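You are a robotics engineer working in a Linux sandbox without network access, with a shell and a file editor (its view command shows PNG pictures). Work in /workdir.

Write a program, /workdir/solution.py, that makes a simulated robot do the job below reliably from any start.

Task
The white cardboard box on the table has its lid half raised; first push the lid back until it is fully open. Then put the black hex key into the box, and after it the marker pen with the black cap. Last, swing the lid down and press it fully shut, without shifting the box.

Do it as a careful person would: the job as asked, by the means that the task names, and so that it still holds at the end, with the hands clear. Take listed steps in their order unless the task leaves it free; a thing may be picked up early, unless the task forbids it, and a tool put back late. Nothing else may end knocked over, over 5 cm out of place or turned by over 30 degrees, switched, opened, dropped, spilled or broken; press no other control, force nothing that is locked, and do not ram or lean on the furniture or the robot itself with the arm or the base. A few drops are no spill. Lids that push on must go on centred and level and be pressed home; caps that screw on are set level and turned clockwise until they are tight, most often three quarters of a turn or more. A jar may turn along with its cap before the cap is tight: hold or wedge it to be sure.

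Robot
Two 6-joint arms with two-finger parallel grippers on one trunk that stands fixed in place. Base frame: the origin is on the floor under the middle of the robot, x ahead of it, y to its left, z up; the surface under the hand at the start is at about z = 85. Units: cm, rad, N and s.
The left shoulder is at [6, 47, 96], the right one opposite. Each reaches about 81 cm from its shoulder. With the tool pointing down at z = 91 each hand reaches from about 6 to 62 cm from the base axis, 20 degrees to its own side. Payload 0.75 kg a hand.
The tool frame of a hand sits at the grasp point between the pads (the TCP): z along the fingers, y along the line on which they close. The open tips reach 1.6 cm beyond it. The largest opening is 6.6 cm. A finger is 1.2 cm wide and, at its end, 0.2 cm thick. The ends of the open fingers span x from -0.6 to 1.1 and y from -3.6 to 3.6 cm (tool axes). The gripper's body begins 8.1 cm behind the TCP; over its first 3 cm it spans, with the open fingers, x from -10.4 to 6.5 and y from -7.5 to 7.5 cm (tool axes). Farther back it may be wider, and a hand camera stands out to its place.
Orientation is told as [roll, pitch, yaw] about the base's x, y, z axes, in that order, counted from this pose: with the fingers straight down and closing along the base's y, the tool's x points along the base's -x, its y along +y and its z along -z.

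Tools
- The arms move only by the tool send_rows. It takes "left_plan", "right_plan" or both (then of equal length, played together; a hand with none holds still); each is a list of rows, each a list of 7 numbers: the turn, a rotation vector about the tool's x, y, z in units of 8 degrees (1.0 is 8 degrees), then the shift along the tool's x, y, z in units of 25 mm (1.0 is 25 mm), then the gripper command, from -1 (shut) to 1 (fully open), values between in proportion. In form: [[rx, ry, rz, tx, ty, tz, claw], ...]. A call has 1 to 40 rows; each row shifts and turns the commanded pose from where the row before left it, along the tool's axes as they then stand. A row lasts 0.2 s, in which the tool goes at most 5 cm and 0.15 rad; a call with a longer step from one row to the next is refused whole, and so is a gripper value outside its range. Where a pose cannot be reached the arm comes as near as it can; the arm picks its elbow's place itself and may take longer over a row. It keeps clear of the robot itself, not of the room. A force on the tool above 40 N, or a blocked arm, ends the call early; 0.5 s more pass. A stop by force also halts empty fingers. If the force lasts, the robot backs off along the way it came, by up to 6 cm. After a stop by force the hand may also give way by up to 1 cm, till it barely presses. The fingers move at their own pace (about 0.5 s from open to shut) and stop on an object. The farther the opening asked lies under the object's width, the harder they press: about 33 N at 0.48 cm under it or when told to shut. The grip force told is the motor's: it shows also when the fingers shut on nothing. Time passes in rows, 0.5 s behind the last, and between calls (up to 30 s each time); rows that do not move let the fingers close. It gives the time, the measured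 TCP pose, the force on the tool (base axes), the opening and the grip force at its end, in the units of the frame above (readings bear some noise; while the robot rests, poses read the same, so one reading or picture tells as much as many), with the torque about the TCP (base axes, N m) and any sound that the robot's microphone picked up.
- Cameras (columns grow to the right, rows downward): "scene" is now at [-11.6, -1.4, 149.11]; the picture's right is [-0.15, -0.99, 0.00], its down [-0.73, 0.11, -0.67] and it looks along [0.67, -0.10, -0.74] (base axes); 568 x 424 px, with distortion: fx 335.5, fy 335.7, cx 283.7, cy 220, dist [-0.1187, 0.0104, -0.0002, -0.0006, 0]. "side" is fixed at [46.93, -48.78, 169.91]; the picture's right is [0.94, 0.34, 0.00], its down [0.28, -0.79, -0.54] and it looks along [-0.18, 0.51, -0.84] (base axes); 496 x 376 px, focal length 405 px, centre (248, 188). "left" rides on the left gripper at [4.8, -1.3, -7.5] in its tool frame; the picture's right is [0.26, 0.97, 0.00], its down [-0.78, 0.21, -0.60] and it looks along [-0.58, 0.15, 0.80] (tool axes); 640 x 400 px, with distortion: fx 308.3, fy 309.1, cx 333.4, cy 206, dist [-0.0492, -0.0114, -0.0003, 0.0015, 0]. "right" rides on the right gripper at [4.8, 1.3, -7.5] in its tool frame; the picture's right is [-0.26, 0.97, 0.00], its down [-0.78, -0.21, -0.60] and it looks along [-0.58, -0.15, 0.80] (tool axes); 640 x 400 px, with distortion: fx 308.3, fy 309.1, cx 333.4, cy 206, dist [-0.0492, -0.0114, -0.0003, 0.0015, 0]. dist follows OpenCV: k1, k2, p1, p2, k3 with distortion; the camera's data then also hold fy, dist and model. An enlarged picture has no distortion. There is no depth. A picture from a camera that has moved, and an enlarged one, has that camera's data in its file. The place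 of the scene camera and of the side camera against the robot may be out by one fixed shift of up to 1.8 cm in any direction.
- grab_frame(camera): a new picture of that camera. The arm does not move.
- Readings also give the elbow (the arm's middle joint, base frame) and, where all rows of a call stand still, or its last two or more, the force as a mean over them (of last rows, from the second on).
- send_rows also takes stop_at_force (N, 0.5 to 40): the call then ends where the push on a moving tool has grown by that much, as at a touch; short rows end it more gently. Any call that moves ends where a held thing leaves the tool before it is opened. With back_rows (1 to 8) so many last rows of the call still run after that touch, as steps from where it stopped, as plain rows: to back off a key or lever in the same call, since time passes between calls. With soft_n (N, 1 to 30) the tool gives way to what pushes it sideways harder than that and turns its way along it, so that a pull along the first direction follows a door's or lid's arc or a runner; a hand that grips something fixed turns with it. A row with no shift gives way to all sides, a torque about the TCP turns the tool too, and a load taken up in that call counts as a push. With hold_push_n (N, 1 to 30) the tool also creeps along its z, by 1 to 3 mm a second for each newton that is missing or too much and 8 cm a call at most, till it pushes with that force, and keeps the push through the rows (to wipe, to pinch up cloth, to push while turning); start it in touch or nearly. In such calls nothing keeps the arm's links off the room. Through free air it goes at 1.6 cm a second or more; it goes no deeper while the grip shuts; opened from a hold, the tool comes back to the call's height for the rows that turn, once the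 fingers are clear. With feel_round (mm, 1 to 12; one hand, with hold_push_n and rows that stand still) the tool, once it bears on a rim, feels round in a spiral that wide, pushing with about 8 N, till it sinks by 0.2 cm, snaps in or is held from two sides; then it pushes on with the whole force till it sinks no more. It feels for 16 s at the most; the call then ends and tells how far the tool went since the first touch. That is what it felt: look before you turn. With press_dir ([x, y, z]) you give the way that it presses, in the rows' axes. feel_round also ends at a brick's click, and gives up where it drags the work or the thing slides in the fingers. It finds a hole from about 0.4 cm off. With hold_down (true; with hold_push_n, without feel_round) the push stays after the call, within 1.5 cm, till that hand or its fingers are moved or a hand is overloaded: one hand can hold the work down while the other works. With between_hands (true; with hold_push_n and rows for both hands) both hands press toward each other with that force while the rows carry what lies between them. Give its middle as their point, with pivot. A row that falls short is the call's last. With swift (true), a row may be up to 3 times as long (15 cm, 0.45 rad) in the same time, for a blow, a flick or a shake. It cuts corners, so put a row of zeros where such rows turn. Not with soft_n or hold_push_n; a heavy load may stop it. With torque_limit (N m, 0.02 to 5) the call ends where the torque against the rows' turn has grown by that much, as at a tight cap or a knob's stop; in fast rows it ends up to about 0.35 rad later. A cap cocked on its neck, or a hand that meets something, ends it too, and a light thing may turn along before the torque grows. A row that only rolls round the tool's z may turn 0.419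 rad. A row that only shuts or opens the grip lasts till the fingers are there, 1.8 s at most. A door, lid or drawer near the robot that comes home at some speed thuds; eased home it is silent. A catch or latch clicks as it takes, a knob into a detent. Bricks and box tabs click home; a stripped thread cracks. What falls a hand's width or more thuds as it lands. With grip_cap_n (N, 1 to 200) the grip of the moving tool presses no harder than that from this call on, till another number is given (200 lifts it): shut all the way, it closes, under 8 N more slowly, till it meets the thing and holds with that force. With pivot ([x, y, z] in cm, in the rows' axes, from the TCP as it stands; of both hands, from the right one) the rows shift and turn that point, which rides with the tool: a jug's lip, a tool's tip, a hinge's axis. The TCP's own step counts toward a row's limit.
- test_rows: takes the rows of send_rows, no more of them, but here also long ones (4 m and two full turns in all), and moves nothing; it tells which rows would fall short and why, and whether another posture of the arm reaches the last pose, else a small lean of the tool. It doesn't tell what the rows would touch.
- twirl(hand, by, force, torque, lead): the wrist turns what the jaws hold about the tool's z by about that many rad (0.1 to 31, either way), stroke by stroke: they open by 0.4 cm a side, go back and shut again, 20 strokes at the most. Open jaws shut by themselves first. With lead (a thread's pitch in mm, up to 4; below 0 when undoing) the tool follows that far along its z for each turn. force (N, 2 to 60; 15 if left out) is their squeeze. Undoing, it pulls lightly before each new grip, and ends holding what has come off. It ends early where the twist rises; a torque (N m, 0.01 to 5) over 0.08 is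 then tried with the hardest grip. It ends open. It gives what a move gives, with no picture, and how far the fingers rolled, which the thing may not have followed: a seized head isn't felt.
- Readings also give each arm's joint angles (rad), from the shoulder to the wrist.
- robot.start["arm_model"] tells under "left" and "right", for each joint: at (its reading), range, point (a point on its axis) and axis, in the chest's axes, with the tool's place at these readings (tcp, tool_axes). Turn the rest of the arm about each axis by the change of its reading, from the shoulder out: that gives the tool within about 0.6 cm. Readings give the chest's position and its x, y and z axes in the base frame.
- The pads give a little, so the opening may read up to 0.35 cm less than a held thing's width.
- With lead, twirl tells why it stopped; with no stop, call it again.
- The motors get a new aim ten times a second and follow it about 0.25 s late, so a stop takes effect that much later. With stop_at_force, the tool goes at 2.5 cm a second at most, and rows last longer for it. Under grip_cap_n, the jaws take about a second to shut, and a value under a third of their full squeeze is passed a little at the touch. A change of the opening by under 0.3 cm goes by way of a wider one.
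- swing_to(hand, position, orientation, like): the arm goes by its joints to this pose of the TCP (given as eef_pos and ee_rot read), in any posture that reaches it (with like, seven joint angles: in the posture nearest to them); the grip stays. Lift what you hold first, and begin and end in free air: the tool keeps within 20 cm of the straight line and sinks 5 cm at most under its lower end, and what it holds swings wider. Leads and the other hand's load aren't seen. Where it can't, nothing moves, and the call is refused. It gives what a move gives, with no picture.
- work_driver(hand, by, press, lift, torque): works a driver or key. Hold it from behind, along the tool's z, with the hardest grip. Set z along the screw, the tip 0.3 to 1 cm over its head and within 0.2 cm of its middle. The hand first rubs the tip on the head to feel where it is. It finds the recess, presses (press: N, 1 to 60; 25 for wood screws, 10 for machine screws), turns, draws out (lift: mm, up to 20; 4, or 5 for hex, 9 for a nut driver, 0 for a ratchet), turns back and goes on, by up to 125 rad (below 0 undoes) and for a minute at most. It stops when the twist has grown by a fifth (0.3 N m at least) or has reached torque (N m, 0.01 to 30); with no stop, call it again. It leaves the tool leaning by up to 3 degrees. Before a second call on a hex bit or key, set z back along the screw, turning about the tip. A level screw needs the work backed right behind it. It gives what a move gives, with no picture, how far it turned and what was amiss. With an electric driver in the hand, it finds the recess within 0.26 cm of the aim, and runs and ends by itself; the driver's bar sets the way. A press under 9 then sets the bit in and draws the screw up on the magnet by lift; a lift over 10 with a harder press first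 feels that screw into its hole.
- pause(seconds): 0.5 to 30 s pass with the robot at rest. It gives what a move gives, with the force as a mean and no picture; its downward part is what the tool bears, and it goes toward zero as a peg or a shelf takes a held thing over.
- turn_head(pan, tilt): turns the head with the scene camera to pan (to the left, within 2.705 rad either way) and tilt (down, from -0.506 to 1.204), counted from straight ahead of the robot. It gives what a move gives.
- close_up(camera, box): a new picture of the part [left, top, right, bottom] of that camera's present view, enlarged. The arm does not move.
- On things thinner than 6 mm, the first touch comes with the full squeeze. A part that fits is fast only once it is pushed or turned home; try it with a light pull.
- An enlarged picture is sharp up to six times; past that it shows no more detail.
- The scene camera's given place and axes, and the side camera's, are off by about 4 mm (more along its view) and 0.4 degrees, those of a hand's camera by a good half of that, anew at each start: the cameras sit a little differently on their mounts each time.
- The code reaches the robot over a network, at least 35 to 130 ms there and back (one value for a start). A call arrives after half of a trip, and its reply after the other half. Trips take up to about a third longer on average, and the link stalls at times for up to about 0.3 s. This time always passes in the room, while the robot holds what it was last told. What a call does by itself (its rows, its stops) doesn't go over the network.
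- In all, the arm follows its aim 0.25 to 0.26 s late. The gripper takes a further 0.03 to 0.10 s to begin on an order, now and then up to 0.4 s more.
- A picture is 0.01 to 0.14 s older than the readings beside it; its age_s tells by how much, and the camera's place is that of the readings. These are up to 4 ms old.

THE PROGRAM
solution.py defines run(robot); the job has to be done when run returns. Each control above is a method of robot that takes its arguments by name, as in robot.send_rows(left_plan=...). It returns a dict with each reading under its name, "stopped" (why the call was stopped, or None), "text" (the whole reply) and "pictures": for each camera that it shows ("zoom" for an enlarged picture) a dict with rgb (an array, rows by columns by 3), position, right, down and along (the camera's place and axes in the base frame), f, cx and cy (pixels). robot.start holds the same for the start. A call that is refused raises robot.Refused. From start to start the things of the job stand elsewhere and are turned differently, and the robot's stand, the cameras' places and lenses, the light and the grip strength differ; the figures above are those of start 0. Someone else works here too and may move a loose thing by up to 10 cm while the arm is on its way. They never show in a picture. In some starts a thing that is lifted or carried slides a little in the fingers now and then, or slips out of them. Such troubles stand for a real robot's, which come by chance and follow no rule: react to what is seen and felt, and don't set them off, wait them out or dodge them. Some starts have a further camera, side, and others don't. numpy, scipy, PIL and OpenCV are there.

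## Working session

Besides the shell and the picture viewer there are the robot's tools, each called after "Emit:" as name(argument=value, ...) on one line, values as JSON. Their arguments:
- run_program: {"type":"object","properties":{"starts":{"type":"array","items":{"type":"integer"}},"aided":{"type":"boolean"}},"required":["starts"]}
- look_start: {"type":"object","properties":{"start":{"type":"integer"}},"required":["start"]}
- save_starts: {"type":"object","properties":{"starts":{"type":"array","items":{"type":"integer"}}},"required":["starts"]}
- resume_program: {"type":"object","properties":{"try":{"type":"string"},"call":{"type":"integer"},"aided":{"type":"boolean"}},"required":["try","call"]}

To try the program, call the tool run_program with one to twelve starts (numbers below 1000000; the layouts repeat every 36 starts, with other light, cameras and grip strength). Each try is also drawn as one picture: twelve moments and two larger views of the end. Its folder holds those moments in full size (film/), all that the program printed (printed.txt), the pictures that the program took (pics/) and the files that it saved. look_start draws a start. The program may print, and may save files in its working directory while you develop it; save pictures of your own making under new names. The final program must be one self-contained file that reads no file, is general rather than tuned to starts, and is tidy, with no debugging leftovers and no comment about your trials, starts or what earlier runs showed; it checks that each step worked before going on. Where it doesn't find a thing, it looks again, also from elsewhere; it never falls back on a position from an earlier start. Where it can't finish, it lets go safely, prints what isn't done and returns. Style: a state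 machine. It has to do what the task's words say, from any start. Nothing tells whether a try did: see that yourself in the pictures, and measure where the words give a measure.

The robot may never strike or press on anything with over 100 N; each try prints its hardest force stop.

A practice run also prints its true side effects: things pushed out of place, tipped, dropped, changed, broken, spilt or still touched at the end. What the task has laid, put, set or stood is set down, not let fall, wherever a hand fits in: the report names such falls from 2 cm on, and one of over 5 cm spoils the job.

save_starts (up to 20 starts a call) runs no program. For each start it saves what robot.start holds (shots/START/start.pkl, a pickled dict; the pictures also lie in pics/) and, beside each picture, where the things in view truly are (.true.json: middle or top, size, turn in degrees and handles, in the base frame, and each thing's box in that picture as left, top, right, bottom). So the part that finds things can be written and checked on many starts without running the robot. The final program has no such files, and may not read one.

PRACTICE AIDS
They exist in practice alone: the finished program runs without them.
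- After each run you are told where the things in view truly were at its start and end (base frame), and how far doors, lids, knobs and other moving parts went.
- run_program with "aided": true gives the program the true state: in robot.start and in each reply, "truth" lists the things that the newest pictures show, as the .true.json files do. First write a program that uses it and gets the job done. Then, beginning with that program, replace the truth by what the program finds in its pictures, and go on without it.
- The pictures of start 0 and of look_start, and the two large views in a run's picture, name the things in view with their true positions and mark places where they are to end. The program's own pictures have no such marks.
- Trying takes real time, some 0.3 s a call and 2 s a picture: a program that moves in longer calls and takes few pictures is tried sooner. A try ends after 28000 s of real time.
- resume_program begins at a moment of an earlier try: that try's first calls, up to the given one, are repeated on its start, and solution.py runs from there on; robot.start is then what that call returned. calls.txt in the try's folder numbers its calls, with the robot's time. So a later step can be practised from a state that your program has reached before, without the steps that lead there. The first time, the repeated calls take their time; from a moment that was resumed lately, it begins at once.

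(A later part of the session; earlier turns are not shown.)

```bash
cd /workdir; cat src/g_arm.py
```

```text
# ---------------------------------------------------------------- the arms
#
# A tool pose is six numbers: the TCP, a yaw about the vertical, and then a lean of the fingers toward x and y.

POINTING_DOWN = np.diag([-1.0, 1.0, -1.0])
TIP = np.array([0.2, 0.0, 1.6])
WIDE = 6.6


def tool_frame(poses):
    leaning = rot(stack(poses[..., 5], -poses[..., 4], 0.0))
    return Frame(poses[..., :3], leaning @ about(UP, poses[..., 3]) @ POINTING_DOWN)


def shifted(poses, shift):
    return poses + np.concatenate([shift, np.zeros_like(shift)], axis=-1)


def apart(first, second):
    return length((first - second) * (1, 1, 1, 8, 15, 15))


def between(first, last, count):
    """Evenly spaced poses after the first, up to the last."""
    return first[..., None, :] + (np.arange(1, count + 1) / count)[:, None] * (last - first)[..., None, :]


def finger_balls(opening, side):
    """Balls (x, y, z, radius) that fill one finger, in the tool frame."""
    # Sections along z: least and greatest x, inner and outer face from the pad's plane.
    sections = np.array([(-7.5, -2.1, 2.1, 0.5, 2.7), (-5.0, -2.85, 2.95, 0.45, 2.7),
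                         (-3.3, -2.2, 2.4, 0.3, 2.4), (1.6, -0.35, 0.75, 0.0, 0.2)])
    balls = []
    for z in (1.48, 1.1, 0.6, 0.0, -0.7, -1.5, -2.4, -3.3, -4.2, -5.1, -6.5):
        low, high, inner, outer = (np.interp(z, sections[:, 0], sections[:, k]) for k in range(1, 5))
        radius = min((outer - inner) / 2, 0.7)
        for y in (inner + radius, outer - radius) if outer - inner > 1.6 else ((inner + outer) / 2,):
            for x in np.linspace(low + radius, high - radius, 2 if z > -1 else 3):
                balls.append((x, side * (opening / 2 + y), z, radius))
    return np.array(balls)


def body_balls():
    """Balls that fill the rail, the cameras and the wrist, in the tool frame."""
    rail = [(x, y, -8.5, 1.0) for x in (-1.3, 1.3) for y in np.linspace(-6.6, 6.6, 10)]
    cameras = [(5.2, y, -8.6, 1.25) for y in (-1.3, 1.3)] + [(3.2, 0, -8.7, 1.2), (-3.3, 0, -9.6, 1.4)]
    cameras += [(-5.3, 0, -11.5, 1.8), (-8.0, -0.8, -11.3, 2.5), (-8.0, 0.8, -11.3, 2.5), (-9.6, 0, -10.0, 1.2)]
    wrist = [(0, y, -9.8, 1.6) for y in (-5.6, 5.6)] + [(-1.0, 0, -11.8, 2.8), (-0.5, 0, -15.5, 3.6), (0, 0, -19.5, 3.8)]
    return np.array(rail + cameras + wrist)


def hand_balls(opening):
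    return np.vstack([finger_balls(opening, -1), finger_balls(opening, 1), body_balls()])


class Reach:
    """The geometry of an arm with its elbow up."""

    def __init__(self, model, chest):
        points = np.array(model["point"]) + chest
        self.shoulder = points[1]
        self.upper, self.fore = length(points[3] - points[1]), length(points[5] - points[3])
        self.hand = length(np.array(model["tcp"]) + chest - points[5])
        self.range = np.array(model["range"])

    def bearing(self, positions):
        return np.arctan2(positions[..., 1] - self.shoulder[1], positions[..., 0] - self.shoulder[0])

    def poses(self, frame):
        """Frames as tool poses, with the yaw that the wrist would take."""
        fingers = frame.axes[..., 2]
        lean = unit(fingers[..., :2]) * np.arccos(np.clip(-fingers[..., 2:], -1, 1))
        upright = rot(stack(-lean[..., 1], lean[..., 0], 0.0)) @ frame.axes @ POINTING_DOWN
        about_right = self.bearing(frame.position - self.hand * fingers) - self.wrist_angles(frame)[2]
        yaw = about_right + wrap(np.arctan2(upright[..., 1, 0], upright[..., 0, 0]) - about_right)
        return np.concatenate([frame.position, yaw[..., None], lean], axis=-1)

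    def raised(self, poses, rise, back, lean=0.0, aside=0.0, lean_aside=0.0):
        """Poses lifted, drawn toward the shoulder and leaned away from it, and the like to the side."""
        x, y, _ = np.moveaxis(heading(self.bearing(poses)), -1, 0)
        return poses + stack(-back * x - aside * y, -back * y + aside * x, rise, 0.0,
                             lean * x - lean_aside * y, lean * y + lean_aside * x)

    def joints(self, frame):
        """The wrist's place, the forearm's direction and the shoulder's level axis."""
        wrist = frame.position - self.hand * frame.axes[..., 2]
        span, bearing = wrist - self.shoulder, self.bearing(wrist)
        distance = length(span)
        cosine = (self.fore ** 2 + distance ** 2 - self.upper ** 2) / (2 * self.fore * distance)
        slope = np.arctan2(length(span[..., :2]), span[..., 2]) + np.arccos(np.clip(cosine, -1, 1))
        fore = np.sin(slope)[..., None] * heading(bearing) + np.cos(slope)[..., None] * UP
        return wrist, fore, heading(bearing + np.pi / 2)

    def wrist_angles(self, frame):
        """The forearm's roll, the wrist's bend and the tool's roll."""
        _, fore, side = self.joints(frame)
        x, y, fingers = np.moveaxis(frame.axes, -1, 0)
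        bend_axis = np.cross(fore, fingers)
        return (np.arctan2(dot(np.cross(side, bend_axis), fore), dot(side, bend_axis)),
                np.arccos(np.clip(dot(fore, fingers), -1, 1)), np.arctan2(dot(bend_axis, x), dot(bend_axis, y)))

    def slack(self, path):
        """Room left along paths before the nearest limit, in cm of reach or like amounts of turn.

        The last cm of reach do not count: there the joints' friction reads as a force that stops the arm.
        """
        span = path.position - self.hand * path.axes[..., 2] - self.shoulder
        fore_roll, bend, tool_roll = self.wrist_angles(path)
        turns = [self.range[5, 1] - 0.03 - bend, bend - 0.3, 1.3 - np.abs(fore_roll),
                 self.range[6, 1] - 0.1 - np.abs(np.unwrap(tool_roll))]
        stretch = np.minimum(self.upper + self.fore - 2.5 - length(span), length(span[..., :2]) - 12.0)
        return np.minimum(stretch, 20 * np.min(turns, axis=0))

    def filled(self, frame, balls):
        """Centres and radii of balls that ride on the tool, followed by some along the forearm."""
        wrist, fore, _ = self.joints(frame)
        steps = np.linspace(4.0, self.fore, 7)
        forearm = wrist[..., None, :] - steps[:, None] * fore[..., None, :]
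        return np.concatenate([frame.to_world(balls[:, :3]), forearm], axis=-2), np.r_[balls[:, 3], np.full(7, 3.0)]

    def levers(self, frame):
        """How the tool turns with each of the five joint axes, and shifts with the arm's mount (6 by 7)."""
        _, fore, side = self.joints(frame)
        fingers, levers = frame.axes[:, 2], np.zeros((6, 7))
        levers[:3, :5] = np.transpose([UP, side, fore, unit(np.cross(fore, fingers)), fingers])
        levers[3:5, 5:] = np.eye(2)
        return levers


class Arm:
    """Moves one arm along tool poses, steering by its readings and by what it has learnt about their error.

    The readings tell the TCP's place well, but for the shift of the scene camera's frame, and its turn less well.
    """

    ROW_TURN, ROW_SHIFT = np.radians(8), 2.5
    DOUBT = np.diag(np.array([0.02, 0.03, 0.03, 0.03, 0.025, 1.1, 1.1]) ** 2)
    SCATTER = np.diag(np.array([0.005, 0.005, 0.005, 0.15, 0.15, 0.4]) ** 2)
    NO_LOAD = np.zeros((0, 4))

    def __init__(self, robot, name):
        self.robot, self.name = robot, name
        self.reach = Reach(robot.start["arm_model"][name], np.array(robot.start["chest position"]))
        self.mount = self.reach.shoulder
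        self.offsets, self.doubt, self.looks = np.zeros(7), self.DOUBT, 0
        self.claw, self.trail, self.travelled, self.stopped_retreats = 1.0, [], 1, 0
        self.load, self.marks, self.dangling = self.NO_LOAD, None, 0
        self.read(robot.start)
        self.eye = View(robot.start["pictures"][name]).carried(self.reading.inverse())

    @functools.cache
    def behind_fingers(self, opening):
        """The part of the camera's picture that shows nothing but the fingers."""
        fingers = np.vstack([finger_balls(opening, -1), finger_balls(opening, 1)])
        masks = [self.eye.cover(finger[:, :3], finger[:, 3]) for finger in np.split(fingers, 2)]
        return np.any([shrink(grow(mask, 20), 12) for mask in masks], axis=0) | ~self.eye.valid

    def read(self, reply):
        axes = Rotation.from_euler("xyz", reply[self.name + "_ee_rot"]).as_matrix() @ POINTING_DOWN
        self.reading, self.opening = Frame(reply[self.name + "_eef_pos"], axes), reply[self.name + "_opening"]
        self.reply = reply

    @property
    def error(self):
        return self.reach.levers(self.reading) @ self.offsets

    @property
    def frame(self):
        error = self.error
        return Frame(self.reading.position + error[3:], rot(error[:3]) @ self.reading.axes)

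    @property
    def pose(self):
        return self.reach.poses(self.frame)

    @property
    def parking(self):
        return np.r_[self.mount + (22, 0, 20), 0, 0, 0]

    def uncertainty(self):
        """Standard deviations of the tool's turn and shift."""
        levers = self.reach.levers(self.frame)
        return np.sqrt(np.diag(levers @ (self.doubt + 0.06 * self.DOUBT) @ levers.T + self.SCATTER))

    def learn(self, change, covariance):
        """Takes in a turn and shift of the tool that a picture showed, as offsets of the joints and the mount."""
        levers = self.reach.levers(self.frame)
        doubt = self.doubt + 0.03 * self.DOUBT
        gain = doubt @ levers.T @ np.linalg.inv(levers @ doubt @ levers.T + 4 * covariance + self.SCATTER)
        self.offsets, self.doubt = self.offsets + gain @ change, doubt - gain @ levers @ doubt
        self.reach.shoulder = self.mount + self.error[3:]
        self.looks += 1

    def picture(self):
        picture = self.robot.grab_frame(camera=self.name)["pictures"][self.name]
        return View(picture).moved(self.error, self.reading.position)

    def black_parts(self):
        light = self.picture().tones(1.5)[0]
        return (light < np.percentile(light, 85) - 0.9) & ~self.behind_fingers(round(self.opening, 1))

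    def watch_load(self):
        """Notes where the camera shows the black parts of the held thing."""
        gripped = self.load[np.abs(self.load[:, 1]) < 0.4]
        marks = self.eye.cover(gripped[:, :3], gripped[:, 3] + 0.4) & self.black_parts()
        self.marks = marks if marks.sum() > 60 else None

    def check_load(self):
        """If the held thing is no longer where the camera showed it, takes it to hang down by its heavier end."""
        if self.marks is not None and grow(self.black_parts(), 20)[self.marks].mean() < 0.5:
            self.marks, self.dangling = None, 1 if self.load[:, 0].mean() > 0 else -1
            self.load = np.array([(self.dangling * far * np.sin(angle), 0, far * np.cos(angle), 1.5)
                                  for far in (4, 7, 10) for angle in np.linspace(-0.3, 1.2, 6)])
            raise Trouble(f"the thing in the {self.name} hand has slipped")

    def forget_load(self):
        self.load, self.marks, self.dangling = self.NO_LOAD, None, 0

    def send(self, rows, **options):
        rows = [[*map(float, row), self.claw] for row in rows]
        self.read(self.robot.send_rows(**{self.name + "_plan": rows}, **options))
        if self.reply["stopped"]:
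            raise Trouble(f"the {self.name} arm: {self.reply['stopped'][:100]}")

    def rows_through(self, poses):
        """Rows that lead from where the tool is through these poses."""
        error, frames = self.error, tool_frame(np.vstack([self.pose, poses]))
        axes = rot(-error[:3]) @ frames.axes
        back = axes[:-1].swapaxes(-1, -2)
        turns = Rotation.from_matrix(back @ axes[1:]).as_rotvec()
        return np.c_[turns / self.ROW_TURN, apply(back, np.diff(frames.position, axis=0)) / self.ROW_SHIFT]

    @staticmethod
    def steps(first, last, pace):
        change = last - first
        turn = (abs(change[3]) + length(change[4:])) / min(0.13, 0.05 + 0.04 * pace)
        return between(first, last, max(1, int(np.ceil(max(length(change[:3]) / pace, turn)))))

    def follow(self, waypoints, pace=0.5, rows=2):
        """Goes through the waypoints at this many cm a row, making up for its lag every so many rows."""
        corners = np.vstack([self.pose, waypoints])
        path = np.vstack([self.steps(first, last, pace) for first, last in zip(corners, corners[1:])])
        for piece in np.array_split(path, int(np.ceil(len(path) / rows))):
            self.send(self.rows_through(np.vstack([self.steps(self.pose, piece[0], 1.2 * pace), piece[1:]])))
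            if length(self.pose[:3] - piece[-1, :3]) > 4.0:
                raise Trouble(f"the {self.name} arm fell short of its path")
        for pose in waypoints:
            been_there = [apart(pose, earlier) < 0.5 for earlier in self.trail] + [True]
            self.trail[been_there.index(True):] = [pose]

    def retrace(self, keep):
        """Goes back along the trail, its way from the parking place without loops, till so many waypoints are left.

        Each time that it is stopped on the way back, it keeps a cm closer to the shoulder.
        """
        keep = min(keep, len(self.trail))
        way = self.reach.raised(np.array(self.trail[keep - 1:][::-1]), 0.0, min(self.stopped_retreats, 3))
        self.stopped_retreats += 1
        self.follow(way, pace=0.8)
        self.stopped_retreats, self.trail[keep:] = 0, []

    def settle(self, pose, tolerance=0.2):
        """Nudges the tool onto a pose; gives how far off it stays."""
        for _ in range(4):
            miss = pose - self.pose
            if length(miss[:3]) < tolerance and length(miss[3:]) < 0.1 * tolerance + 0.01:
                break
            self.send(self.rows_through(self.steps(self.pose, pose, 0.8)))
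        return length(pose[:3] - self.pose[:3])

    def grip(self, opening):
        self.claw = float(np.clip(2 * opening / WIDE - 1, -1, 1))
        if abs(opening - self.opening) > 0.15:
            self.send(np.zeros((4, 6)))

    def press_down(self, force, seconds, sweep=(0, 0)):
        """Creeps straight down until the tool bears with this force, sweeping over the table meanwhile if told to."""
        count = int(5 * seconds)
        row = np.r_[0, 0, 0, np.r_[sweep, 0] @ self.reading.axes / self.ROW_SHIFT / count]
        self.send([row] * count, hold_push_n=force, press_dir=[float(part) for part in -UP @ self.reading.axes])

    def height(self):
        """How far the lower fingertip is above the table."""
        return height_of(self.frame, hand_balls(self.opening))
```

```bash
cd /workdir; cat src/h_plan.py
```

```text
# ---------------------------------------------------------------- planning: ways and looks

def reach_cost(arm, frames):
    return strain(arm.reach.slack(frames).min(axis=-1), 0.5, 4.0, 1.0)


def drop_risk(bench, x, height):
    """The cost of carrying a thing for a cm: should it slip, it bounces about as far as it falls."""
    return 0.001 * height + 0.06 * np.exp(np.minimum((bench.edge - x) / np.maximum(0.9 * height, 1.0), 1.0))


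def plan_route(bench, arm, goal, effort):
    """Three waypoints from where the hand is to a pose, the least gap on the way to each, and the route's cost."""
    start, hand, loaded = arm.pose, hand_balls(arm.opening), len(arm.load) > 0
    near_end = np.linspace(0.15, 1, 7)[:, None] ** 1.6

    def margins(poses):
        """The gaps to the table, round the hand and round its load; and the arm's slack."""
        frames = tool_frame(poses)
        height = height_of(frames, np.vstack([hand, arm.load]))
        gaps = [1.5 * (height - 1.5) if loaded else 0.5 * height, bench.room(*arm.reach.filled(frames, hand))]
        if loaded:
            gaps.append(bench.room(frames.to_world(arm.load[:, :3]), arm.load[:, 3]))
        return np.array(gaps), arm.reach.slack(frames)

    def path_of(numbers):
        first, second = arm.reach.raised(start, *numbers.T[:5]), arm.reach.raised(goal, *numbers.T[5:])
        return np.concatenate([start + near_end * (first - start)[:, None], between(first, second, count),
                               goal + near_end[-2::-1] * (second - goal)[:, None]], axis=1)

    def needed(path, end, gaps_there):
        """The gaps to keep, which grow with the distance from a tight end of the route."""
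        least, away = np.minimum(0.6 * gaps_there, gaps_there - 0.3), length(path[..., :3] - end[:3])
        return np.maximum(np.minimum(least + 0.08 * away, 1.8), np.minimum(least + 0.4 * away, 0.3))

    def cost(numbers):
        path = path_of(numbers)
        gaps, slack = margins(path)
        spare = (gaps - np.minimum(needed(path, start, start_gaps), needed(path, goal, goal_gaps))).min(axis=0)
        toll = 0.012 + loaded * drop_risk(bench, path[:, 1:, 0], path[:, 1:, 2] - TABLE)
        return (strain(spare.min(axis=1), 0.0, 2.0, 0.6) + 1.5 * np.exp(-0.5 * np.maximum(spare, 0)).mean(axis=1)
                + strain(slack.min(axis=1), least_slack, least_slack + 2, 0.5)
                + (toll * apart(path[:, 1:], path[:, :-1])).sum(axis=1))

    (start_gaps, start_slack), (goal_gaps, goal_slack) = margins(start[None, None]), margins(goal[None, None])
    least_slack = min(0.5, start_slack.min() - 0.3, goal_slack.min() - 0.3)
    count = 6 + int(length(goal[:3] - start[:3]) / 2.5 + 4 * abs(goal[3] - start[3]))
    bounds = [(0, 24), (-4, 24), (-0.3, 0.6), (-12, 12), (-0.4, 0.4)] * 2
    numbers, total = optimise(cost, bounds, 400 * effort, np.zeros(10), rounds=10)
    path = path_of(numbers[None])[0]
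    gaps = [part.min() for part in np.split(margins(path)[0].min(axis=0), [7, 7 + count])]
    return np.array([path[6], path[6 + count], goal]), gaps, total


def sees(box, arm, frames, points):
    """Which points the camera of the open hand sees from these frames."""
    hidden = arm.eye.lookup(arm.behind_fingers(WIDE), arm.eye.project(frames.to_local(points)), True)
    return ~hidden & ~box.hides(box.to_local(points), box.to_local(frames.to_world(arm.eye.position[None])))


def plan_look(bench, arm, points, distance, like=None):
    """A pose from which the open hand's camera sees most of these points, not unlike a given one, and its cost."""
    eye, middle = arm.eye, points.mean(axis=0)
    balls, bearing = hand_balls(WIDE), arm.reach.bearing(middle)
    turn, keep_turn = (np.array([bearing, 0, 0]), 0.05) if like is None else (like[3:], 0.35)

    def poses(numbers):
        turned = np.c_[np.zeros((len(numbers), 3)), numbers[:, :3]]
        spot = eye.position + numbers[:, 5:] * unit(eye.rays(numbers[:, 3:5]))
        return shifted(turned, middle - apply(tool_frame(turned).axes, spot))

    def cost(numbers):
        frames = tool_frame(poses(numbers))
        seen, sight = sees(bench.box, arm, frames, points), unit(frames.to_world(eye.position[None])[:, 0] - middle)
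        gap = np.minimum(bench.room(*arm.reach.filled(frames, balls)), height_of(frames, balls))
        return (4 * (1 - seen.mean(axis=1)) + 1.5 * (1 - sight[:, 2])
                + 0.8 * np.abs(numbers[:, 5] / distance - 1) + keep_turn * np.abs(numbers[:, 0] - turn[0])
                + 0.5 * length(numbers[:, 1:3] - turn[1:]) + reach_cost(arm, frames[:, None])
                + strain(gap, 2.5 if arm.looks else 4.5, 6.5, 0.4))

    bounds = [(bearing - 2.8, bearing + 2.8), (-1, 1), (-1, 1), (0.2 * eye.width, 0.8 * eye.width),
              (0.1 * eye.height, 0.8 * eye.height), (0.9 * distance, 55)]
    numbers, total = optimise(cost, bounds, 2000)
    return arm.reach.poses(tool_frame(poses(numbers[None])[0])), total


# ---------------------------------------------------------------- planning: the lid

class Stroke:
    """One push that swings the lid from one angle to another, with the shut fingers or one of the open ones.

    Its nine numbers: the tool's yaw and lean, the fingertip's place along and out from the hinge, and how much the
    yaw, the lean and the latter change on the way.
    """

    STAND_OFF, DRAW_BACK = 1.6, 4.0

    def __init__(self, bench, arm, end, finger):
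        self.bench, self.box, self.arm, self.end = bench, bench.box, arm, end
        self.pressing = end == 0
        self.start = max(self.box.lid, np.radians(12)) if self.pressing else self.box.lid
        self.side = 1 if end > self.start else -1
        self.opening = WIDE if finger else 0.0
        self.tip = TIP + finger * WIDE / 2 * LEFT
        self.pusher = np.vstack([finger_balls(self.opening, side) for side in (-1, 1) if side != -finger])
        self.balls = np.vstack([self.pusher, body_balls()] + ([finger_balls(WIDE, -finger)] if finger else []))
        bearing = arm.reach.bearing(self.box.origin)
        places = [(-4, 4), (9.2, 9.7)] if self.pressing else [(-8.6, 8.6), (5.5, 9.7)]
        bounds = [(bearing - 2.8, bearing + 2.8), (-1.1, 1.1), (-1.1, 1.1), *places,
                  (-0.6, 0.6), (-0.6, 0.6), (-0.6, 0.6), (0, 0) if self.pressing else (-2, 2)]
        self.numbers, self.cost = optimise(self._cost, bounds, 1600)

    def _touch(self, along, out, off):
        """How far the finger's balls must stand back from the lid to just touch it."""
        radii = self.pusher[:, 3]
        beyond = np.maximum(np.abs(along) - Box.HALF_LENGTH, 0) ** 2 + np.maximum(out - Box.LID, 0) ** 2
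        flap = Box.FLAP * (out > Box.LID - 0.6) * (self.side > 0)
        back = flap - self.side * off + np.sqrt(np.maximum(radii ** 2 - beyond, 0))
        return np.where(beyond < radii ** 2, back, -4.0).max(axis=-1)

    def _poses(self, numbers, count):
        """The poses from hovering before the push to hovering after it, their lid angles, and the contact's slant."""
        shares = np.linspace(0, 1, count)[:, None]
        lids = self.start + shares[:, 0] * (self.end - self.start)
        now = numbers[:, None, :5] + shares * np.insert(numbers[:, None, 5:], 3, 0, axis=-1)
        turned = np.concatenate([np.zeros(now.shape[:2] + (3,)), now[..., :3]], axis=-1)
        axes = tool_frame(turned).axes
        outward, inner = Box.lid_axes(lids)
        away = self.side * inner @ self.box.axes.T
        place = self.box.to_world(Box.HINGE + now[..., 3:4] * AHEAD + now[..., 4:] * outward) - apply(axes, self.tip)
        local = self.box.to_local(Frame(place, axes).to_world(self.pusher[:, :3])).astype(np.float32)
        along, out, off = self.box.from_lid(local, np.float32(lids[:, None]))
        back = self._touch(along, out, off)
        misses = ((1, 0), (-1, 0), (0, -1), (0, 1 if self.pressing else 2.3))
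        slant = np.max([np.abs(self._touch(along + a, out + b, off) - back) / abs(a + b) for a, b in misses], axis=(0, 2))
        pushing = shifted(turned, place + back[..., None] * away)
        ready = shifted(pushing[:, [0, -1]], self.STAND_OFF * away[[0, -1]])
        hover = shifted(ready, -self.DRAW_BACK * axes[:, [0, -1]][..., 2])
        poses = np.concatenate([hover[:, :1], ready[:, :1], pushing, ready[:, 1:], hover[:, 1:]], axis=1)
        return poses, np.pad(lids, 2, "edge"), slant

    def _cost(self, numbers):
        poses, lids, slant = self._poses(numbers, 3 + int(abs(self.end - self.start) / 0.3))
        frames = tool_frame(poses)
        to_lid, to_rest = self.bench.gaps(*self.arm.reach.filled(frames, self.balls), lids[:, None])
        to_lid[:, 1:-1, :len(self.pusher)] = np.inf
        to_rest[:, :, :len(self.pusher)] += 0.6 * self.pressing
        gap = np.minimum(np.minimum(to_lid, to_rest).min(axis=-1), height_of(frames, self.balls)).min(axis=-1)
        leverage = np.minimum(numbers[:, 4], numbers[:, 4] + numbers[:, 8])
        lean = length(poses[..., 4:])
        return (strain(gap, 0.9, 2.6) + strain(-slant, -1.3, 0.0, 1.5) + strain(leverage, 5.0, 10.0, 0.4)
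                + reach_cost(self.arm, frames) + 0.1 * length(numbers[:, 5:8]) + 0.15 * lean.max(axis=1) ** 2
                + self.pressing * (0.04 * np.abs(numbers[:, 3]) + 0.7 * lean[:, -1] ** 2))

    def path(self):
        poses, _, _ = self._poses(self.numbers[None], 2 + int(abs(self.end - self.start) / 0.09))
        return self.arm.reach.poses(tool_frame(poses[0]))


def plan_stroke(bench, arms, ends):
    """The best push toward the first of these lid angles, or if that is awkward toward a later one."""
    best = None
    for rank, end in enumerate(ends):
        for finger in (0,) if end == 0 else (0, 1, -1):
            for arm in arms:
                if length(bench.box.origin - arm.mount) < 86:
                    stroke = Stroke(bench, arm, end, finger)
                    stroke.cost += 0.35 * rank
                    best = stroke if best is None or stroke.cost < best.cost else best
            if best is not None and best.cost < 0.75 + 0.35 * rank:
                return best
    return best


# ---------------------------------------------------------------- planning: the key and the pen
#
# A grip is four numbers: how far along a handle, the tool's pitch and roll against it, and a choice of the handle
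# and of which way round the hand is.

def grip_bounds(kind):
    return [(0, 1), (-0.65, 0.65), (-kind.most_roll, kind.most_roll), (0, 2 * len(kind.handles) - 0.01)]


def grip_frame(thing, grips):
    """The tool's frame in the thing's, with a fingertip just down on the table."""
    share, pitch, roll, choice = np.moveaxis(grips, -1, 0)
    handle, radius = thing.kind.handles[choice.astype(int) // 2] * (1, thing.side, 1), thing.kind.radius
    along = handle[..., 1, :] - handle[..., 0, :]
    axes = (about(UP, np.arctan2(along[..., 1], along[..., 0])) @ about(AHEAD, roll) @ about(LEFT, pitch)
            @ about(UP, np.pi * np.floor(choice)) @ POINTING_DOWN)
    x, y, z = np.moveaxis(np.abs(axes[..., 2, :]), -1, 0)
    depth = TIP[2] - (radius - 0.55 * x - (radius + 0.2) * y) / z
    return Frame(handle[..., 0, :] + share[..., None] * along - apply(axes, stack(TIP[0], 0.0, depth)), axes)


def grip_cost(kind, grips):
    share, pitch, roll, choice = grips.T[:4]
    return 0.7 * (share - 0.7) ** 2 + 0.7 * (pitch / 0.65) ** 2 + 0.9 * (roll / kind.most_roll) ** 2 + choice // 2


def approach_opening(kind):
    return 2 * kind.radius + 2.0


def release_opening(kind):
    return 2 * kind.radius + 0.7


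def handling(bench, arm, thing, lying, grip, hovering, opening, lid):
    """A straight move between a hover and gripping the thing as it lies: its poses, and the hand's and thing's gaps."""
    down = arm.reach.poses(lying @ grip)
    poses = np.concatenate([down[:, None], between(down, arm.reach.raised(down, *hovering), 4)], axis=1)
    frames = tool_frame(poses)
    hand_gap = bench.room(*arm.reach.filled(frames, hand_balls(opening)), lid, thing.kind)
    carried = (frames @ grip.inverse()[:, None]).to_world(thing.core)
    return poses, frames, carried, hand_gap, bench.room(carried, thing.kind.radius, lid, thing.kind)


def table_move(bench, arm, thing, lying, grips, back, lid):
    """Picking the thing from the table or setting it down there: the poses from the table up, and the cost."""
    kind = thing.kind
    poses, frames, _, hand_gap, thing_gap = handling(bench, arm, thing, lying, grip_frame(thing, grips), (4.5, back),
                                                     approach_opening(kind), lid)
    squeeze = np.minimum(thing_gap.min(axis=1) - np.minimum(thing_gap[:, 0], 1.5), 0)
    return poses, (strain(hand_gap.min(axis=1), 0.4, 2.0) + reach_cost(arm, frames) + 0.02 * np.abs(back)
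                   + strain(height_of(frames[:, 0], body_balls()), 1.5, 4.0) - squeeze
                   + strain(frames[:, 0].to_world(TIP[None])[:, 0, 0] - bench.edge, 0.7, 3.5))


def box_move(bench, arm, thing, grips, numbers):
    """Setting the thing down in the open box: the poses from the floor up, where it comes to lie, and the cost."""
    kind, box = thing.kind, bench.box
    x, y, yaw, pitch, roll, lift, *hovering = numbers.T
    grip = grip_frame(thing, grips)
    axes = about(UP, box.yaw + yaw) @ about(AHEAD, roll) @ about(LEFT, pitch)
    resting = Frame(box.to_world(stack(x, y, Box.FLOOR)), axes)
    lowest = np.minimum(height_of(resting, np.c_[thing.core, np.full(len(thing.core), kind.radius)]),
                        height_of(resting @ grip, hand_balls(release_opening(kind))))
    rise = Box.FLOOR + lift - lowest
    poses, frames, carried, hand_gap, thing_gap = handling(bench, arm, thing, resting.shifted(rise[:, None] * UP), grip,
                                                           hovering, release_opening(kind), Box.OPEN)
    fall = carried[:, 0, :, 2].mean(axis=1) - TABLE - Box.FLOOR - kind.radius
    inside = -box.outside(box.to_local(carried[:, 0])).max(axis=1) - kind.radius
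    over_rim = np.minimum(carried[:, -1, :, 2].min(axis=1) - TABLE - kind.radius,
                          height_of(frames[:, -1], hand_balls(0.0))) - Box.HEIGHT
    cost = (0.3 * fall ** 2 + strain(-fall, -4.0, -3.0) + strain(hand_gap.min(axis=1), 0.45, 1.8, 1.3)
            + strain(np.minimum(thing_gap.min(axis=1), inside), 0.6, 2.8) + strain(over_rim, 1.2, 2.2, 0.2)
            + reach_cost(arm, frames) + 0.02 * np.abs(hovering[1]) + 0.4 * np.abs(hovering[2]) + 0.2 * np.abs(roll))
    return poses, resting, cost


def plan_laying(bench, arm):
    """The poses, from the table up, of an arc that draws a dangling thing down flat on a bare place nearby."""
    start, balls = arm.pose, hand_balls(WIDE / 2)
    along, up = np.array([(9, 1.6), (9, 2.7), (9, 6), (4.5, 11), (0, 14.5)]).T * [[arm.dangling], [1]]

    def frames_of(numbers):
        x, y, yaw = numbers.T[..., None]
        return tool_frame(stack(x + along * np.cos(yaw), y + along * np.sin(yaw), TABLE + up, yaw, 0.0, 0.0))

    def cost(numbers):
        frames = frames_of(numbers)
        return (strain(bench.room(*arm.reach.filled(frames, balls)).min(axis=1), 1.0, 4.0) + reach_cost(arm, frames)
                + strain(bench.bare_around(frames.position, None).min(axis=1), 2.5, 7.0)
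                + 0.02 * apart(arm.reach.poses(frames[:, -1]), start))

    numbers, _ = optimise(cost, [(bench.front, 62), (-50, 50), (-np.pi, np.pi)], 3200)
    return arm.reach.poses(frames_of(numbers[None])[0])


Carry = namedtuple("Carry", "cost legs grip pick put spot numbers")
BACK = (-2.0, 4.0)


def plan_carry(bench, thing, legs, seed=()):
    """The first of the carries that take the thing into the box.

    Each leg is an arm and the lid's angle at the time. The last leg ends in the box; any before it end on the table,
    where the next leg's arm can pick the thing up. The numbers begin with this grip and end with that arm's.
    """
    kind, (arm, lid) = thing.kind, legs[0]

    def into_box(grips, numbers):
        put, resting, cost = box_move(bench, arm, thing, grips, numbers)
        return put, resting, cost, 0.0

    def onto_table(grips, numbers):
        (x, y, yaw, back), onward = numbers.T[:4], numbers[:, 4:]
        lying = Frame(stack(x, y, TABLE + kind.radius), about(UP, yaw))
        put, cost = table_move(bench, arm, thing, lying, grips, back, lid)
        _, onward_cost = table_move(bench, legs[1][0], thing, lying, onward[:, :4], onward[:, 4], legs[1][1])
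        bare = bench.bare_around(lying.to_world(thing.core), kind).min(axis=1) - kind.radius
        cost = cost + strain(bare, 0.3, 3.5, 0.7) + 25 * drop_risk(bench, x, 11.0) - 0.4
        return put, lying, cost, onward_cost + 1.5 * grip_cost(kind, onward)

    def rate(numbers):
        grips = numbers[:, :4]
        pick, pick_cost = table_move(bench, arm, thing, thing.frame, grips, numbers[:, 4], lid)
        put, lying, cost, later = (onto_table if legs[1:] else into_box)(grips, numbers[:, 5:])
        return cost + pick_cost + grip_cost(kind, grips), later, pick, put, lying

    bounds = grip_bounds(kind) + [BACK]
    if legs[1:]:
        bounds += [(bench.front + 1, 62), (-35, 35), (-4.0, 4.0), BACK, *grip_bounds(kind), BACK]
    else:
        bounds += [(-4.5, 4.5), (-2.5, 2.5), (-np.pi / 2, 1.5 * np.pi), (-0.3, 0.3), (-0.5, 0.5), (0.5, 3.5),
                   (8.0, 13.0), (-2.0, 7.0), (-0.1, 0.4)]
    numbers, _ = optimise(lambda pool: sum(rate(pool)[:2]), bounds, 3200, seed, rounds=20)
    cost, _, pick, put, lying = rate(numbers[None])
    spot = Thing(kind, *lying.position[0, :2], np.arctan2(*lying.axes[0, 1::-1, 0]), thing.side)
    return Carry(cost[0], legs, numbers[:4], pick[0], put[0], spot, numbers)


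def plan_chain(bench, thing, legs, seed, budget):
    """The first carry, with the cost of all the legs; planning stops where the budget is spent."""
    carry = plan_carry(bench, thing, legs, seed)
    if carry.cost >= IMPOSSIBLE:
        return carry._replace(cost=np.inf)
    if len(legs) == 1 or carry.cost >= budget:
        return carry
    onward = plan_chain(bench, carry.spot, legs[1:], carry.numbers[-5:], budget - carry.cost)
    return carry._replace(cost=carry.cost + onward.cost)


def best_chain(bench, thing, arms, lid, detour, seed):
    """The best way into the box, or None. With the lid not yet open, it begins with a move on the table.

    Every stop on the table adds the detour to the cost.
    """
    def nearest_first(place, most):
        near = [arm for arm in arms if length(place - arm.mount) < most]
        return sorted(near, key=lambda arm: length(place - arm.mount))

    takers, pickers = nearest_first(bench.box.origin, 76), nearest_first(thing.frame.position, 78)
    chains = [[(arm, lid)] for arm in pickers if arm in takers and lid == Box.OPEN]
    chains += [[(arm, lid), (taker, Box.OPEN)] for taker in takers for arm in pickers]
    chains += [[(arm, lid), (taker, lid), (taker, Box.OPEN)] for taker in takers[:1] for arm in pickers
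               if arm is not taker and lid != Box.OPEN]
    best, least = None, np.inf
    for legs in chains:
        extra = detour * (len(legs) - 1)
        if least > extra + 0.7 * len(legs) + 0.5:
            carry = plan_chain(bench, thing, legs, seed, least - extra)
            if carry.cost + extra < least:
                least = carry.cost + extra
                best = carry._replace(cost=least)
    return best
```

```bash
cd /workdir; cat src/k_job.py
```

```text
# ---------------------------------------------------------------- the scene camera

class Lookout:
    """The camera on the head, with a correction of its tilt and height once the box has shown what they are."""

    def __init__(self, robot):
        self.robot, self.change, self.view = robot, None, None
        self.least_likeness = {KEY: 0.76, PEN: 0.76}

    def face(self, pan):
        self.robot.turn_head(pan=pan, tilt=0.8)
        self.change = None

    def _corrected(self, picture):
        view = View(picture)
        return view if self.change is None else view.moved(self.change, view.position)

    def picture(self):
        self.view = self._corrected(self.robot.grab_frame(camera="scene")["pictures"]["scene"])
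        return self.view

    def close_up(self, points, margin):
        window = self.view.window(points, margin)
        if window is None:
            raise Trouble("that place is out of the scene camera's sight")
        return self._corrected(self.robot.close_up(camera="scene", box=window)["pictures"]["zoom"])

    def measure_box(self, rough, expected_lid):
        """The box from a close-up, or None if that does not bear out the rough guess."""
        def rating(fit):
            return fit.rating() + 0.5 * fit.quality + 0.03 * (abs(fit.box.lid - expected_lid) < 0.15)

        guesses = [rough]
        for lid in (expected_lid, rough.twin_lid(self.view.position)):
            if lid < Box.OPEN + 0.15 and all(abs(lid - box.lid) > 0.15 for box in guesses):
                guesses.append(rough.with_lid(lid))
        evidence = Evidence(self.close_up(np.vstack([box.to_world(box.outline(3.0)[0]) for box in guesses]), 20), rough)
        sigma = [0.6, 0.6, 0.03, 0.06] + ([0.006, 0.006, 0.006, 0, 0, 0.7] if self.change is None else [0] * 6)
        fit = max((Fit(evidence, box, sigma).search((4, 2), 400).polished(25) for box in guesses), key=rating)
        self.fit = fit
        if fit.quality < 0.4:
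            return None
        if self.change is None:
            self.change = fit.change[4:]
            self.view = self.view.moved(self.change, self.view.position)
        return fit.box

    def find(self, kind, bench):
        """The thing, sought all over the table and confirmed in a close-up, or None."""
        tried, best, least = np.zeros_like(self.view.valid), None, self.least_likeness[kind]
        for _ in range(3):
            rough = least < 0.93 and find_thing(kind, self.view, tried, bench, np.array([bench.front + 24, -14]), 50, 0.5)
            if not rough:
                break
            middle = rough.frame.position
            view = self.close_up(middle + 14 * heading(np.arange(8) * np.pi / 4), 4)
            best = find_thing(kind, view, ~view.valid, bench, middle, 18, least) or best
            least = least if best is None else best.likeness
            tried |= rough.cover(self.view, 0.8)
        return best

    def misled(self, thing):
        """Asks for a better likeness from now on, since a hand found nothing where this thing seemed to lie."""
        if thing.likeness < 0.88:
            self.least_likeness[thing.kind] = max(self.least_likeness[thing.kind], thing.likeness + 0.03)


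# ---------------------------------------------------------------- the job

State = Enum("State", "START SURVEY SEARCH OPEN RAISE FETCH SET_DOWN CLOSE RECOVER FINISH END")


class Job:
    """The state machine. SURVEY checks what has been achieved and picks the next action; actions return to it."""

    ORDER = (KEY, PEN)
    FULLY_OPEN = Box.OPEN - np.radians(5)
    TRIES = {State.SURVEY: 50, State.SEARCH: 6, State.OPEN: 8, State.RAISE: 3, State.FETCH: 16, State.SET_DOWN: 18,
             State.CLOSE: 9, State.RECOVER: 18}

    def __init__(self, robot):
        self.robot, self.lookout = robot, Lookout(robot)
        self.arms = [Arm(robot, name) for name in ("left", "right")]
        self.troubles = (Trouble, robot.Refused, ArithmeticError, LookupError, ValueError, cv2.error)
        self.bench, self.kind, self.carry, self.holder = None, None, None, None
        self.opened, self.stowed, self.pressed_at, self.shut = False, [], [], False
        self.ready, self.hints, self.last_seen, self.tries, self.trust_box = set(), {}, {}, Counter(), False

    def run(self):
        steps = {State.START: self.start, State.SURVEY: self.survey, State.SEARCH: self.search,
                 State.OPEN: self.open_lid, State.RAISE: self.raise_lid, State.FETCH: self.fetch,
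                 State.SET_DOWN: self.set_down, State.CLOSE: self.close_lid, State.RECOVER: self.recover,
                 State.FINISH: self.finish}
        state = State.START
        while state is not State.END:
            self.tries[state] += 1
            if self.tries[state] > self.TRIES.get(state, 1):
                print(f"Giving up after too many tries at {state.name}.")
                state = State.FINISH
            try:
                state = steps[state]()
            except self.troubles as trouble:
                print(f"{state.name}: {trouble}")
                state = State.RECOVER

    # ---- moving about

    def travel(self, arm, goal, must=False):
        """Takes a hand to a pose by a clear way. If it must, it goes back along its trail until there is one."""
        route, gaps, cost = plan_route(self.bench, arm, goal, 1)
        if cost > 2.5:
            route, gaps, cost = plan_route(self.bench, arm, goal, 4)
        if cost >= IMPOSSIBLE / 2:
            if not must or len(arm.trail) < 2:
                raise Trouble(f"no clear way for the {arm.name} hand")
            arm.retrace(len(arm.trail) - 1)
            return self.travel(arm, goal, must)
        arm.travelled = len(arm.trail)
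        for first, last, gap, top_pace in zip([arm.pose, *route], route, gaps, (1.6, 2.8, 1.6)):
            rows, top_pace = (3, 1.6) if gap < 4 or arm is self.holder else (5, top_pace)
            pace = np.clip(0.7 * gap, 0.9, top_pace)
            for waypoint in between(first, last, int(np.ceil(len(arm.steps(first, last, pace)) / rows))):
                arm.follow(waypoint[None], pace, 2 * rows)
                arm.travelled = len(arm.trail)
                arm.check_load()
                if not must and length(waypoint[:3] - self.bench.box.origin) < 34:
                    self.check_box()

    def park(self, arms):
        for arm in arms:
            if apart(arm.pose, arm.parking) > 4:
                self.travel(arm, arm.parking, must=True)

    def look_at(self, arm, points, distance, like=None):
        """Takes the open hand to where its camera sees these points."""
        pose, cost = plan_look(self.bench, arm, points, distance, like)
        if cost >= IMPOSSIBLE:
            raise Trouble(f"the {arm.name} hand cannot get a view")
        self.park(other for other in self.arms if other is not arm)
        self.travel(arm, pose)
        arm.grip(WIDE)

    def look_for(self, arm, kind, middle, half, least):
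        return find_thing(kind, arm.picture(), arm.behind_fingers(WIDE), self.bench, middle, half, least)

    def check_box(self):
        """Makes sure that the box still stands where it was surveyed."""
        box = self.bench.box
        fit = None if self.trust_box else find_box(self.lookout.picture(), box, [box.lid])
        if fit is not None and fit.box.apart(box) > 1.6:
            self.trust_box = True
            self.bench.block(fit.box.to_world(fit.box.outline(0.7)[0]))
            raise Trouble("the box seems to have been moved")

    def calibrate(self, arm, like=None):
        """Measures the arm's error by looking at the box, from a pose like the one that it is to work in."""
        box = self.bench.box
        wanted = arm.looks + (1 if arm.looks or like is None else 2)
        for attempt in range(4):
            self.look_at(arm, box.to_world(box.outline(4.0)[0]), 27 + 3 * attempt, like if arm.looks else None)
            fit = Fit(Evidence(arm.picture(), box), box, [0, 0, 0, 0.03, *arm.uncertainty()], arm.frame.position)
            fit = fit.search().polished()
            self.fit = fit
            if fit.quality > 0.45 and fit.seen > 0.3:
                arm.learn(fit.change[4:], fit.covariance[4:, 4:])
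            if arm.looks >= wanted:
                return
        raise Trouble(f"the {arm.name} camera does not show the box clearly")

    # ---- looking

    def start(self):
        """Parks the hands. One that is out beside the bench is drawn back round the bench's post first."""
        for arm in self.arms:
            pose, way = arm.pose, []
            outward = np.sign(arm.mount[1])
            if outward * (pose[1] - arm.mount[1]) > 5:
                inside = arm.mount[1] + 11 * outward
                way = [np.r_[arm.mount[0] + 9, y, pose[2:]] for y in (outward * max(abs(pose[1]), abs(inside)), inside)]
            arm.follow(np.array(way + [arm.parking]), pace=2.5, rows=5)
            arm.trail = [arm.parking]
        self.lookout.face(-0.1)
        return State.SURVEY

    def locate_box(self):
        last = self.bench and self.bench.box
        lids = [Box.HALF_RAISED] if last is None else [last.lid]
        for pan in (None, -0.1, 0.35, -0.55):
            if pan is not None:
                self.lookout.face(pan)
                lids = np.radians([0, 40, 75, 110, 150])
            fit = find_box(self.lookout.picture(), last, lids)
            box = fit and self.lookout.measure_box(fit.box, Box.HALF_RAISED if last is None else last.lid)
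            if box:
                self.trust_box &= last is not None and box.apart(last) < 1.0
                return box
        raise Trouble("the box is nowhere to be seen")

    def survey(self):
        self.park(self.arms)
        box, known = self.locate_box(), self.bench.things if self.bench else {}
        bench = Bench(box, self.lookout.view, {})
        for kind in (PEN, KEY):
            if kind not in self.stowed:
                seen, before = self.lookout.find(kind, bench), known.get(kind)
                convincing = seen is not None and (before is None or seen.likeness > before.likeness - 0.12)
                bench.note(kind, seen if convincing else before)
        self.bench = Bench(box, bench.view, bench.things)
        return self.next_action()

    def next_action(self):
        bench = self.bench
        is_open = bench.box.lid > self.FULLY_OPEN
        self.opened |= is_open
        waiting = [kind for kind in self.ORDER if kind not in self.stowed]
        if not waiting:
            self.shut = self.lid_is_home()
            return State.FINISH if self.shut else State.CLOSE
        for self.kind in waiting[:1] if is_open else waiting:
            if self.kind not in bench.things:
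                return State.SEARCH
            if not is_open and self.kind not in self.ready and self.must_move_first():
                return State.FETCH
        if not is_open:
            return State.OPEN
        if bench.in_box(bench.things[self.kind]):
            self.note(self.kind, bench.things[self.kind])
            return self.next_action()
        self.carry = self.plan(Box.OPEN)
        return State.RAISE if self.carry is None and self.plan(Box.UPRIGHT) else State.FETCH

    def lid_is_home(self):
        """Whether the lid lies flat, and either sank by its last few degrees under a press or withstood a second."""
        lid = np.degrees(self.bench.box.lid)
        return lid < 3.3 and (len(self.pressed_at) > 1 or any(3 < before - lid < 9 for before in self.pressed_at))

    def note(self, kind, thing):
        self.bench.note(kind, thing)
        if thing is not None and self.bench.in_box(thing):
            print(f"The {kind.name} lies in the box.")
            self.stowed.append(kind)

    def plan(self, lid):
        """The best way to bring the present thing into the box; the more it has been moved, the more direct."""
        kind = self.kind
        return best_chain(self.bench, self.bench.things[kind], self.arms, lid, 0.8 + 0.3 * self.tries[kind] ** 2,
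                          self.hints.get(kind, ()))

    def must_move_first(self):
        """Whether the open lid would be so much in the way of the present thing that it is better moved now."""
        later, box = self.plan(Box.OPEN), self.bench.box
        cost = np.inf if later is None else later.cost + 3 * box.under_open_lid(self.bench.things[self.kind].points).mean()
        self.carry = self.plan(box.lid) if cost > 3.2 else None
        if self.carry is not None and self.carry.cost < cost - 0.3:
            return True
        self.ready.add(self.kind)
        return False

    def search(self):
        """Looks with the hands' cameras: in the box, round the thing's last place, behind the box, and all over."""
        bench, box = self.bench, self.bench.box
        places = bench.places[1::3, 1::3]
        hidden = grow(bench.behind_box, 3)[1::3, 1::3]
        near = np.min([length(places - arm.mount) for arm in self.arms], axis=0) < 74
        inside = box.outside(box.to_local(places)) < -0.5
        zones = [inside] if self.opened else []
        zones += [(length(places - self.last_seen.get(self.kind, box.origin)) < 13) & ~inside, hidden & ~inside & near]
        zones += [bench.bare[1::3, 1::3] & near & (np.abs(places[..., 1] - y) < 14) for y in (-14, -40, 12)]
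        for zone in zones:
            points = places[zone] + 0.4 * UP
            for _ in range(2):
                if len(points) < 6:
                    break
                arm = min(self.arms, key=lambda arm: plan_look(bench, arm, points, 30)[1])
                if not arm.looks:
                    self.calibrate(arm)
                self.look_at(arm, points, 30)
                thing = self.look_for(arm, self.kind, points.mean(axis=0), 32, 0.7 if zone is inside else 0.8)
                if thing is not None:
                    self.note(self.kind, thing)
                    return State.SURVEY
                points = points[~sees(box, arm, arm.frame, points)]
        print(f"The {self.kind.name} was not found.")
        self.lookout.least_likeness[self.kind] = 0.7
        return State.RAISE if box.lid > self.FULLY_OPEN else State.SURVEY

    # ---- the lid

    def push_lid(self, ends):
        stroke = plan_stroke(self.bench, self.arms, ends)
        if stroke is None or stroke.cost >= IMPOSSIBLE:
            raise Trouble("no hand can get at the lid")
        arm, path = stroke.arm, stroke.path()
        self.stroke = stroke
        if not (stroke.pressing and arm.looks):
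            self.calibrate(arm, path[len(path) // 2])
        arm.grip(stroke.opening)
        self.travel(arm, path[0])
        arm.settle(path[0], 0.4)
        arm.follow(path[1:2])
        if arm.settle(path[1]) > 0.8:
            raise Trouble(f"the {arm.name} hand does not get to the lid")
        self.bench.box = self.bench.box.with_lid(Box.OPEN if stroke.end == Box.TOPPLED else stroke.end)
        arm.follow(path[2:-2 - stroke.pressing], pace=0.4, rows=1)
        if stroke.pressing:
            self.pressed_at.append(np.degrees(stroke.box.lid))
            arm.press_down(3.0 * len(self.pressed_at), 2.5)
        arm.follow(path[-2:])
        self.trust_box = False
        return State.SURVEY

    def open_lid(self):
        """The lid runs on to its stop once it leans far enough back; a push against the stop would tip the box."""
        lid = self.bench.box.lid
        return self.push_lid([Box.TOPPLED, (lid + Box.TOPPLED) / 2] if lid < np.radians(120) else [Box.OPEN])

    def raise_lid(self):
        """Stands the lid up for the while, to get at a thing that has come to lie under it."""
        self.ready.discard(self.kind)
        return self.push_lid([Box.UPRIGHT])

    def close_lid(self):
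        lid = np.degrees(self.bench.box.lid)
        ends = [65, 100, 125] if lid > 95 else [0, 35]
        return self.push_lid([np.radians(end) for end in ends if end == 0 or end < lid - 12])

    # ---- the key and the pen

    def fetch(self):
        bench, kind, carry = self.bench, self.kind, self.carry
        expected = bench.things[kind]
        if carry is None:
            print(f"No way found to carry what looks like the {kind.name}.")
            self.lookout.misled(expected)
            bench.note(kind, None)
            return State.SEARCH
        arm = carry.legs[0][0]
        if len(carry.legs) == 1 or not arm.looks:
            self.calibrate(arm, carry.put[0] if len(carry.legs) == 1 else None)
        self.look_at(arm, expected.surroundings(), 20, carry.pick[0])
        thing, self.last_seen[kind] = self.look_for(arm, kind, expected.frame.position, 12, 0.72), expected.frame.position
        if thing is None or length(thing.points - expected.points).max() > 3.5:
            self.lookout.misled(expected)
            bench.note(kind, None)
            raise Trouble(f"the {kind.name} is not where it was")
        bench.note(kind, thing)
        carry = plan_carry(bench, thing, carry.legs, carry.numbers)
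        if carry.cost >= IMPOSSIBLE:
            raise Trouble(f"the {kind.name} cannot be picked up as planned")
        arm.grip(approach_opening(kind))
        self.travel(arm, carry.pick[-1])
        self.carry = carry._replace(pick=self.line_up(arm, thing, carry))
        self.pick_up(arm, thing)
        return State.SET_DOWN

    def line_up(self, arm, thing, carry):
        """The poses of the pick, turned and moved sideways to where the hovering hand's camera shows the thing."""
        arm.settle(carry.pick[-1], 0.4)
        seen = find_again(thing, arm.picture(), arm.behind_fingers(approach_opening(thing.kind)), self.bench)
        if seen is None:
            self.bench.note(thing.kind, None)
            raise Trouble(f"the {thing.kind.name} is no longer under the hand")
        before, now = (each.frame @ grip_frame(thing, carry.grip) for each in (thing, seen))
        across = unit(now.axes[:, 1] * (1, 1, 0))
        return carry.pick + np.r_[across * (across @ (now.position - before.position)), wrap(seen.yaw - thing.yaw), 0, 0]

    def pick_up(self, arm, thing):
        kind, poses = thing.kind, self.carry.pick
        if abs(self.lower(arm, poses)) > 0.9 or length(arm.pose[:2] - poses[0, :2]) > 1.2:
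            raise Trouble(f"the {arm.name} hand does not get down to the {kind.name}")
        arm.grip(release_opening(kind))
        arm.press_down(2.0, 1.0)
        arm.grip(0.0)
        if not max(0.1, 2 * kind.radius - 0.7) < arm.opening < 2 * kind.radius + 0.5:
            arm.grip(approach_opening(kind))
            raise Trouble(f"the fingers missed the {kind.name}")
        self.holder = arm
        self.bench.note(kind, None)
        arm.load = np.c_[grip_frame(thing, self.carry.grip).to_local(thing.core), np.full(len(thing.core), kind.radius)]
        arm.watch_load()
        arm.follow(poses[1:], pace=0.8)

    @staticmethod
    def lower(arm, poses):
        """Comes down along these poses (lowest first) till it bears lightly; gives the fingertips' height then."""
        arm.follow(poses[:0:-1], pace=0.8)
        if arm.settle(poses[1]) < 1.0:
            arm.follow((poses[:1] + poses[1:2]) / 2)
        arm.press_down(2.0, 2.4)
        return arm.height()

    def set_down(self):
        arm, kind, carry = self.holder, self.kind, self.carry
        poses, into_box = carry.put, len(carry.legs) == 1
        self.travel(arm, poses[-1])
        if arm.opening < 0.1:
            raise Trouble(f"the {kind.name} is no longer in the hand")
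        arm.settle(poses[-1], 0.3)
        if into_box:
            arm.follow(poses[-2::-1])
        if arm.settle(poses[0], 0.4) > 1.0 if into_box else self.lower(arm, poses) > 1.6:
            raise Trouble(f"the {arm.name} hand does not get down with the {kind.name}")
        self.let_go()
        self.bench.note(kind, carry.spot)
        arm.follow(poses[1:])
        self.trust_box = False
        if into_box:
            self.look_at(arm, carry.spot.surroundings(), 24, poses[0])
            self.note(kind, self.look_for(arm, kind, self.bench.box.origin, 14, 0.68))
        else:
            self.tries[kind] += 1
            self.hints[kind] = carry.numbers[-5:]
        return State.SURVEY

    def let_go(self):
        arm, self.holder = self.holder, None
        arm.forget_load()
        if arm.opening > 0.1:
            arm.grip(release_opening(self.kind))

    # ---- when things go wrong, and the end

    def recover(self):
        """Backs out of a step that has failed, and lays a thing that is still held on the table."""
        if self.bench is None:
            return State.SURVEY if self.tries[State.SURVEY] else State.FINISH
        if self.holder is not None and self.holder.opening < 0.1:
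            self.last_seen[self.kind] = np.r_[self.holder.pose[:2], TABLE]
            self.let_go()
        for arm in self.arms:
            if len(arm.trail) > arm.travelled or apart(arm.pose, arm.trail[-1]) > 2.5:
                arm.retrace(arm.travelled)
        if self.holder is not None:
            self.lay_down(self.holder)
        return State.SURVEY

    def lay_down(self, arm):
        """Lays the held thing back where it was; if it dangles, sets it on its end nearby and draws it down flat."""
        poses = plan_laying(self.bench, arm) if arm.dangling else self.carry.pick
        self.travel(arm, poses[-1], must=True)
        if arm.dangling:
            arm.press_down(3.0, 5.0)
            arm.press_down(3.0, 8.0, poses[0, :2] - poses[-1, :2])
            poses = poses[:3]
        self.lower(arm, poses)
        self.let_go()
        arm.follow(poses[1:])

    def finish(self):
        """Frees and clears the hands, and tells how far the job has got."""
        try:
            if self.bench is not None:
                self.recover()
                self.park(self.arms)
        except self.troubles as trouble:
            print(f"FINISH: {trouble}")
        missing = ["opening the lid"] * (not self.opened)
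        missing += [f"putting the {kind.name} into the box" for kind in self.ORDER if kind not in self.stowed]
        missing += ["pressing the lid shut"] * (not self.shut)
        print("Not done: " + ", ".join(missing) + "." if missing else "Done: key and pen are in the box, its lid is shut.")
        return State.END


def run(robot):
    Job(robot).run()
```

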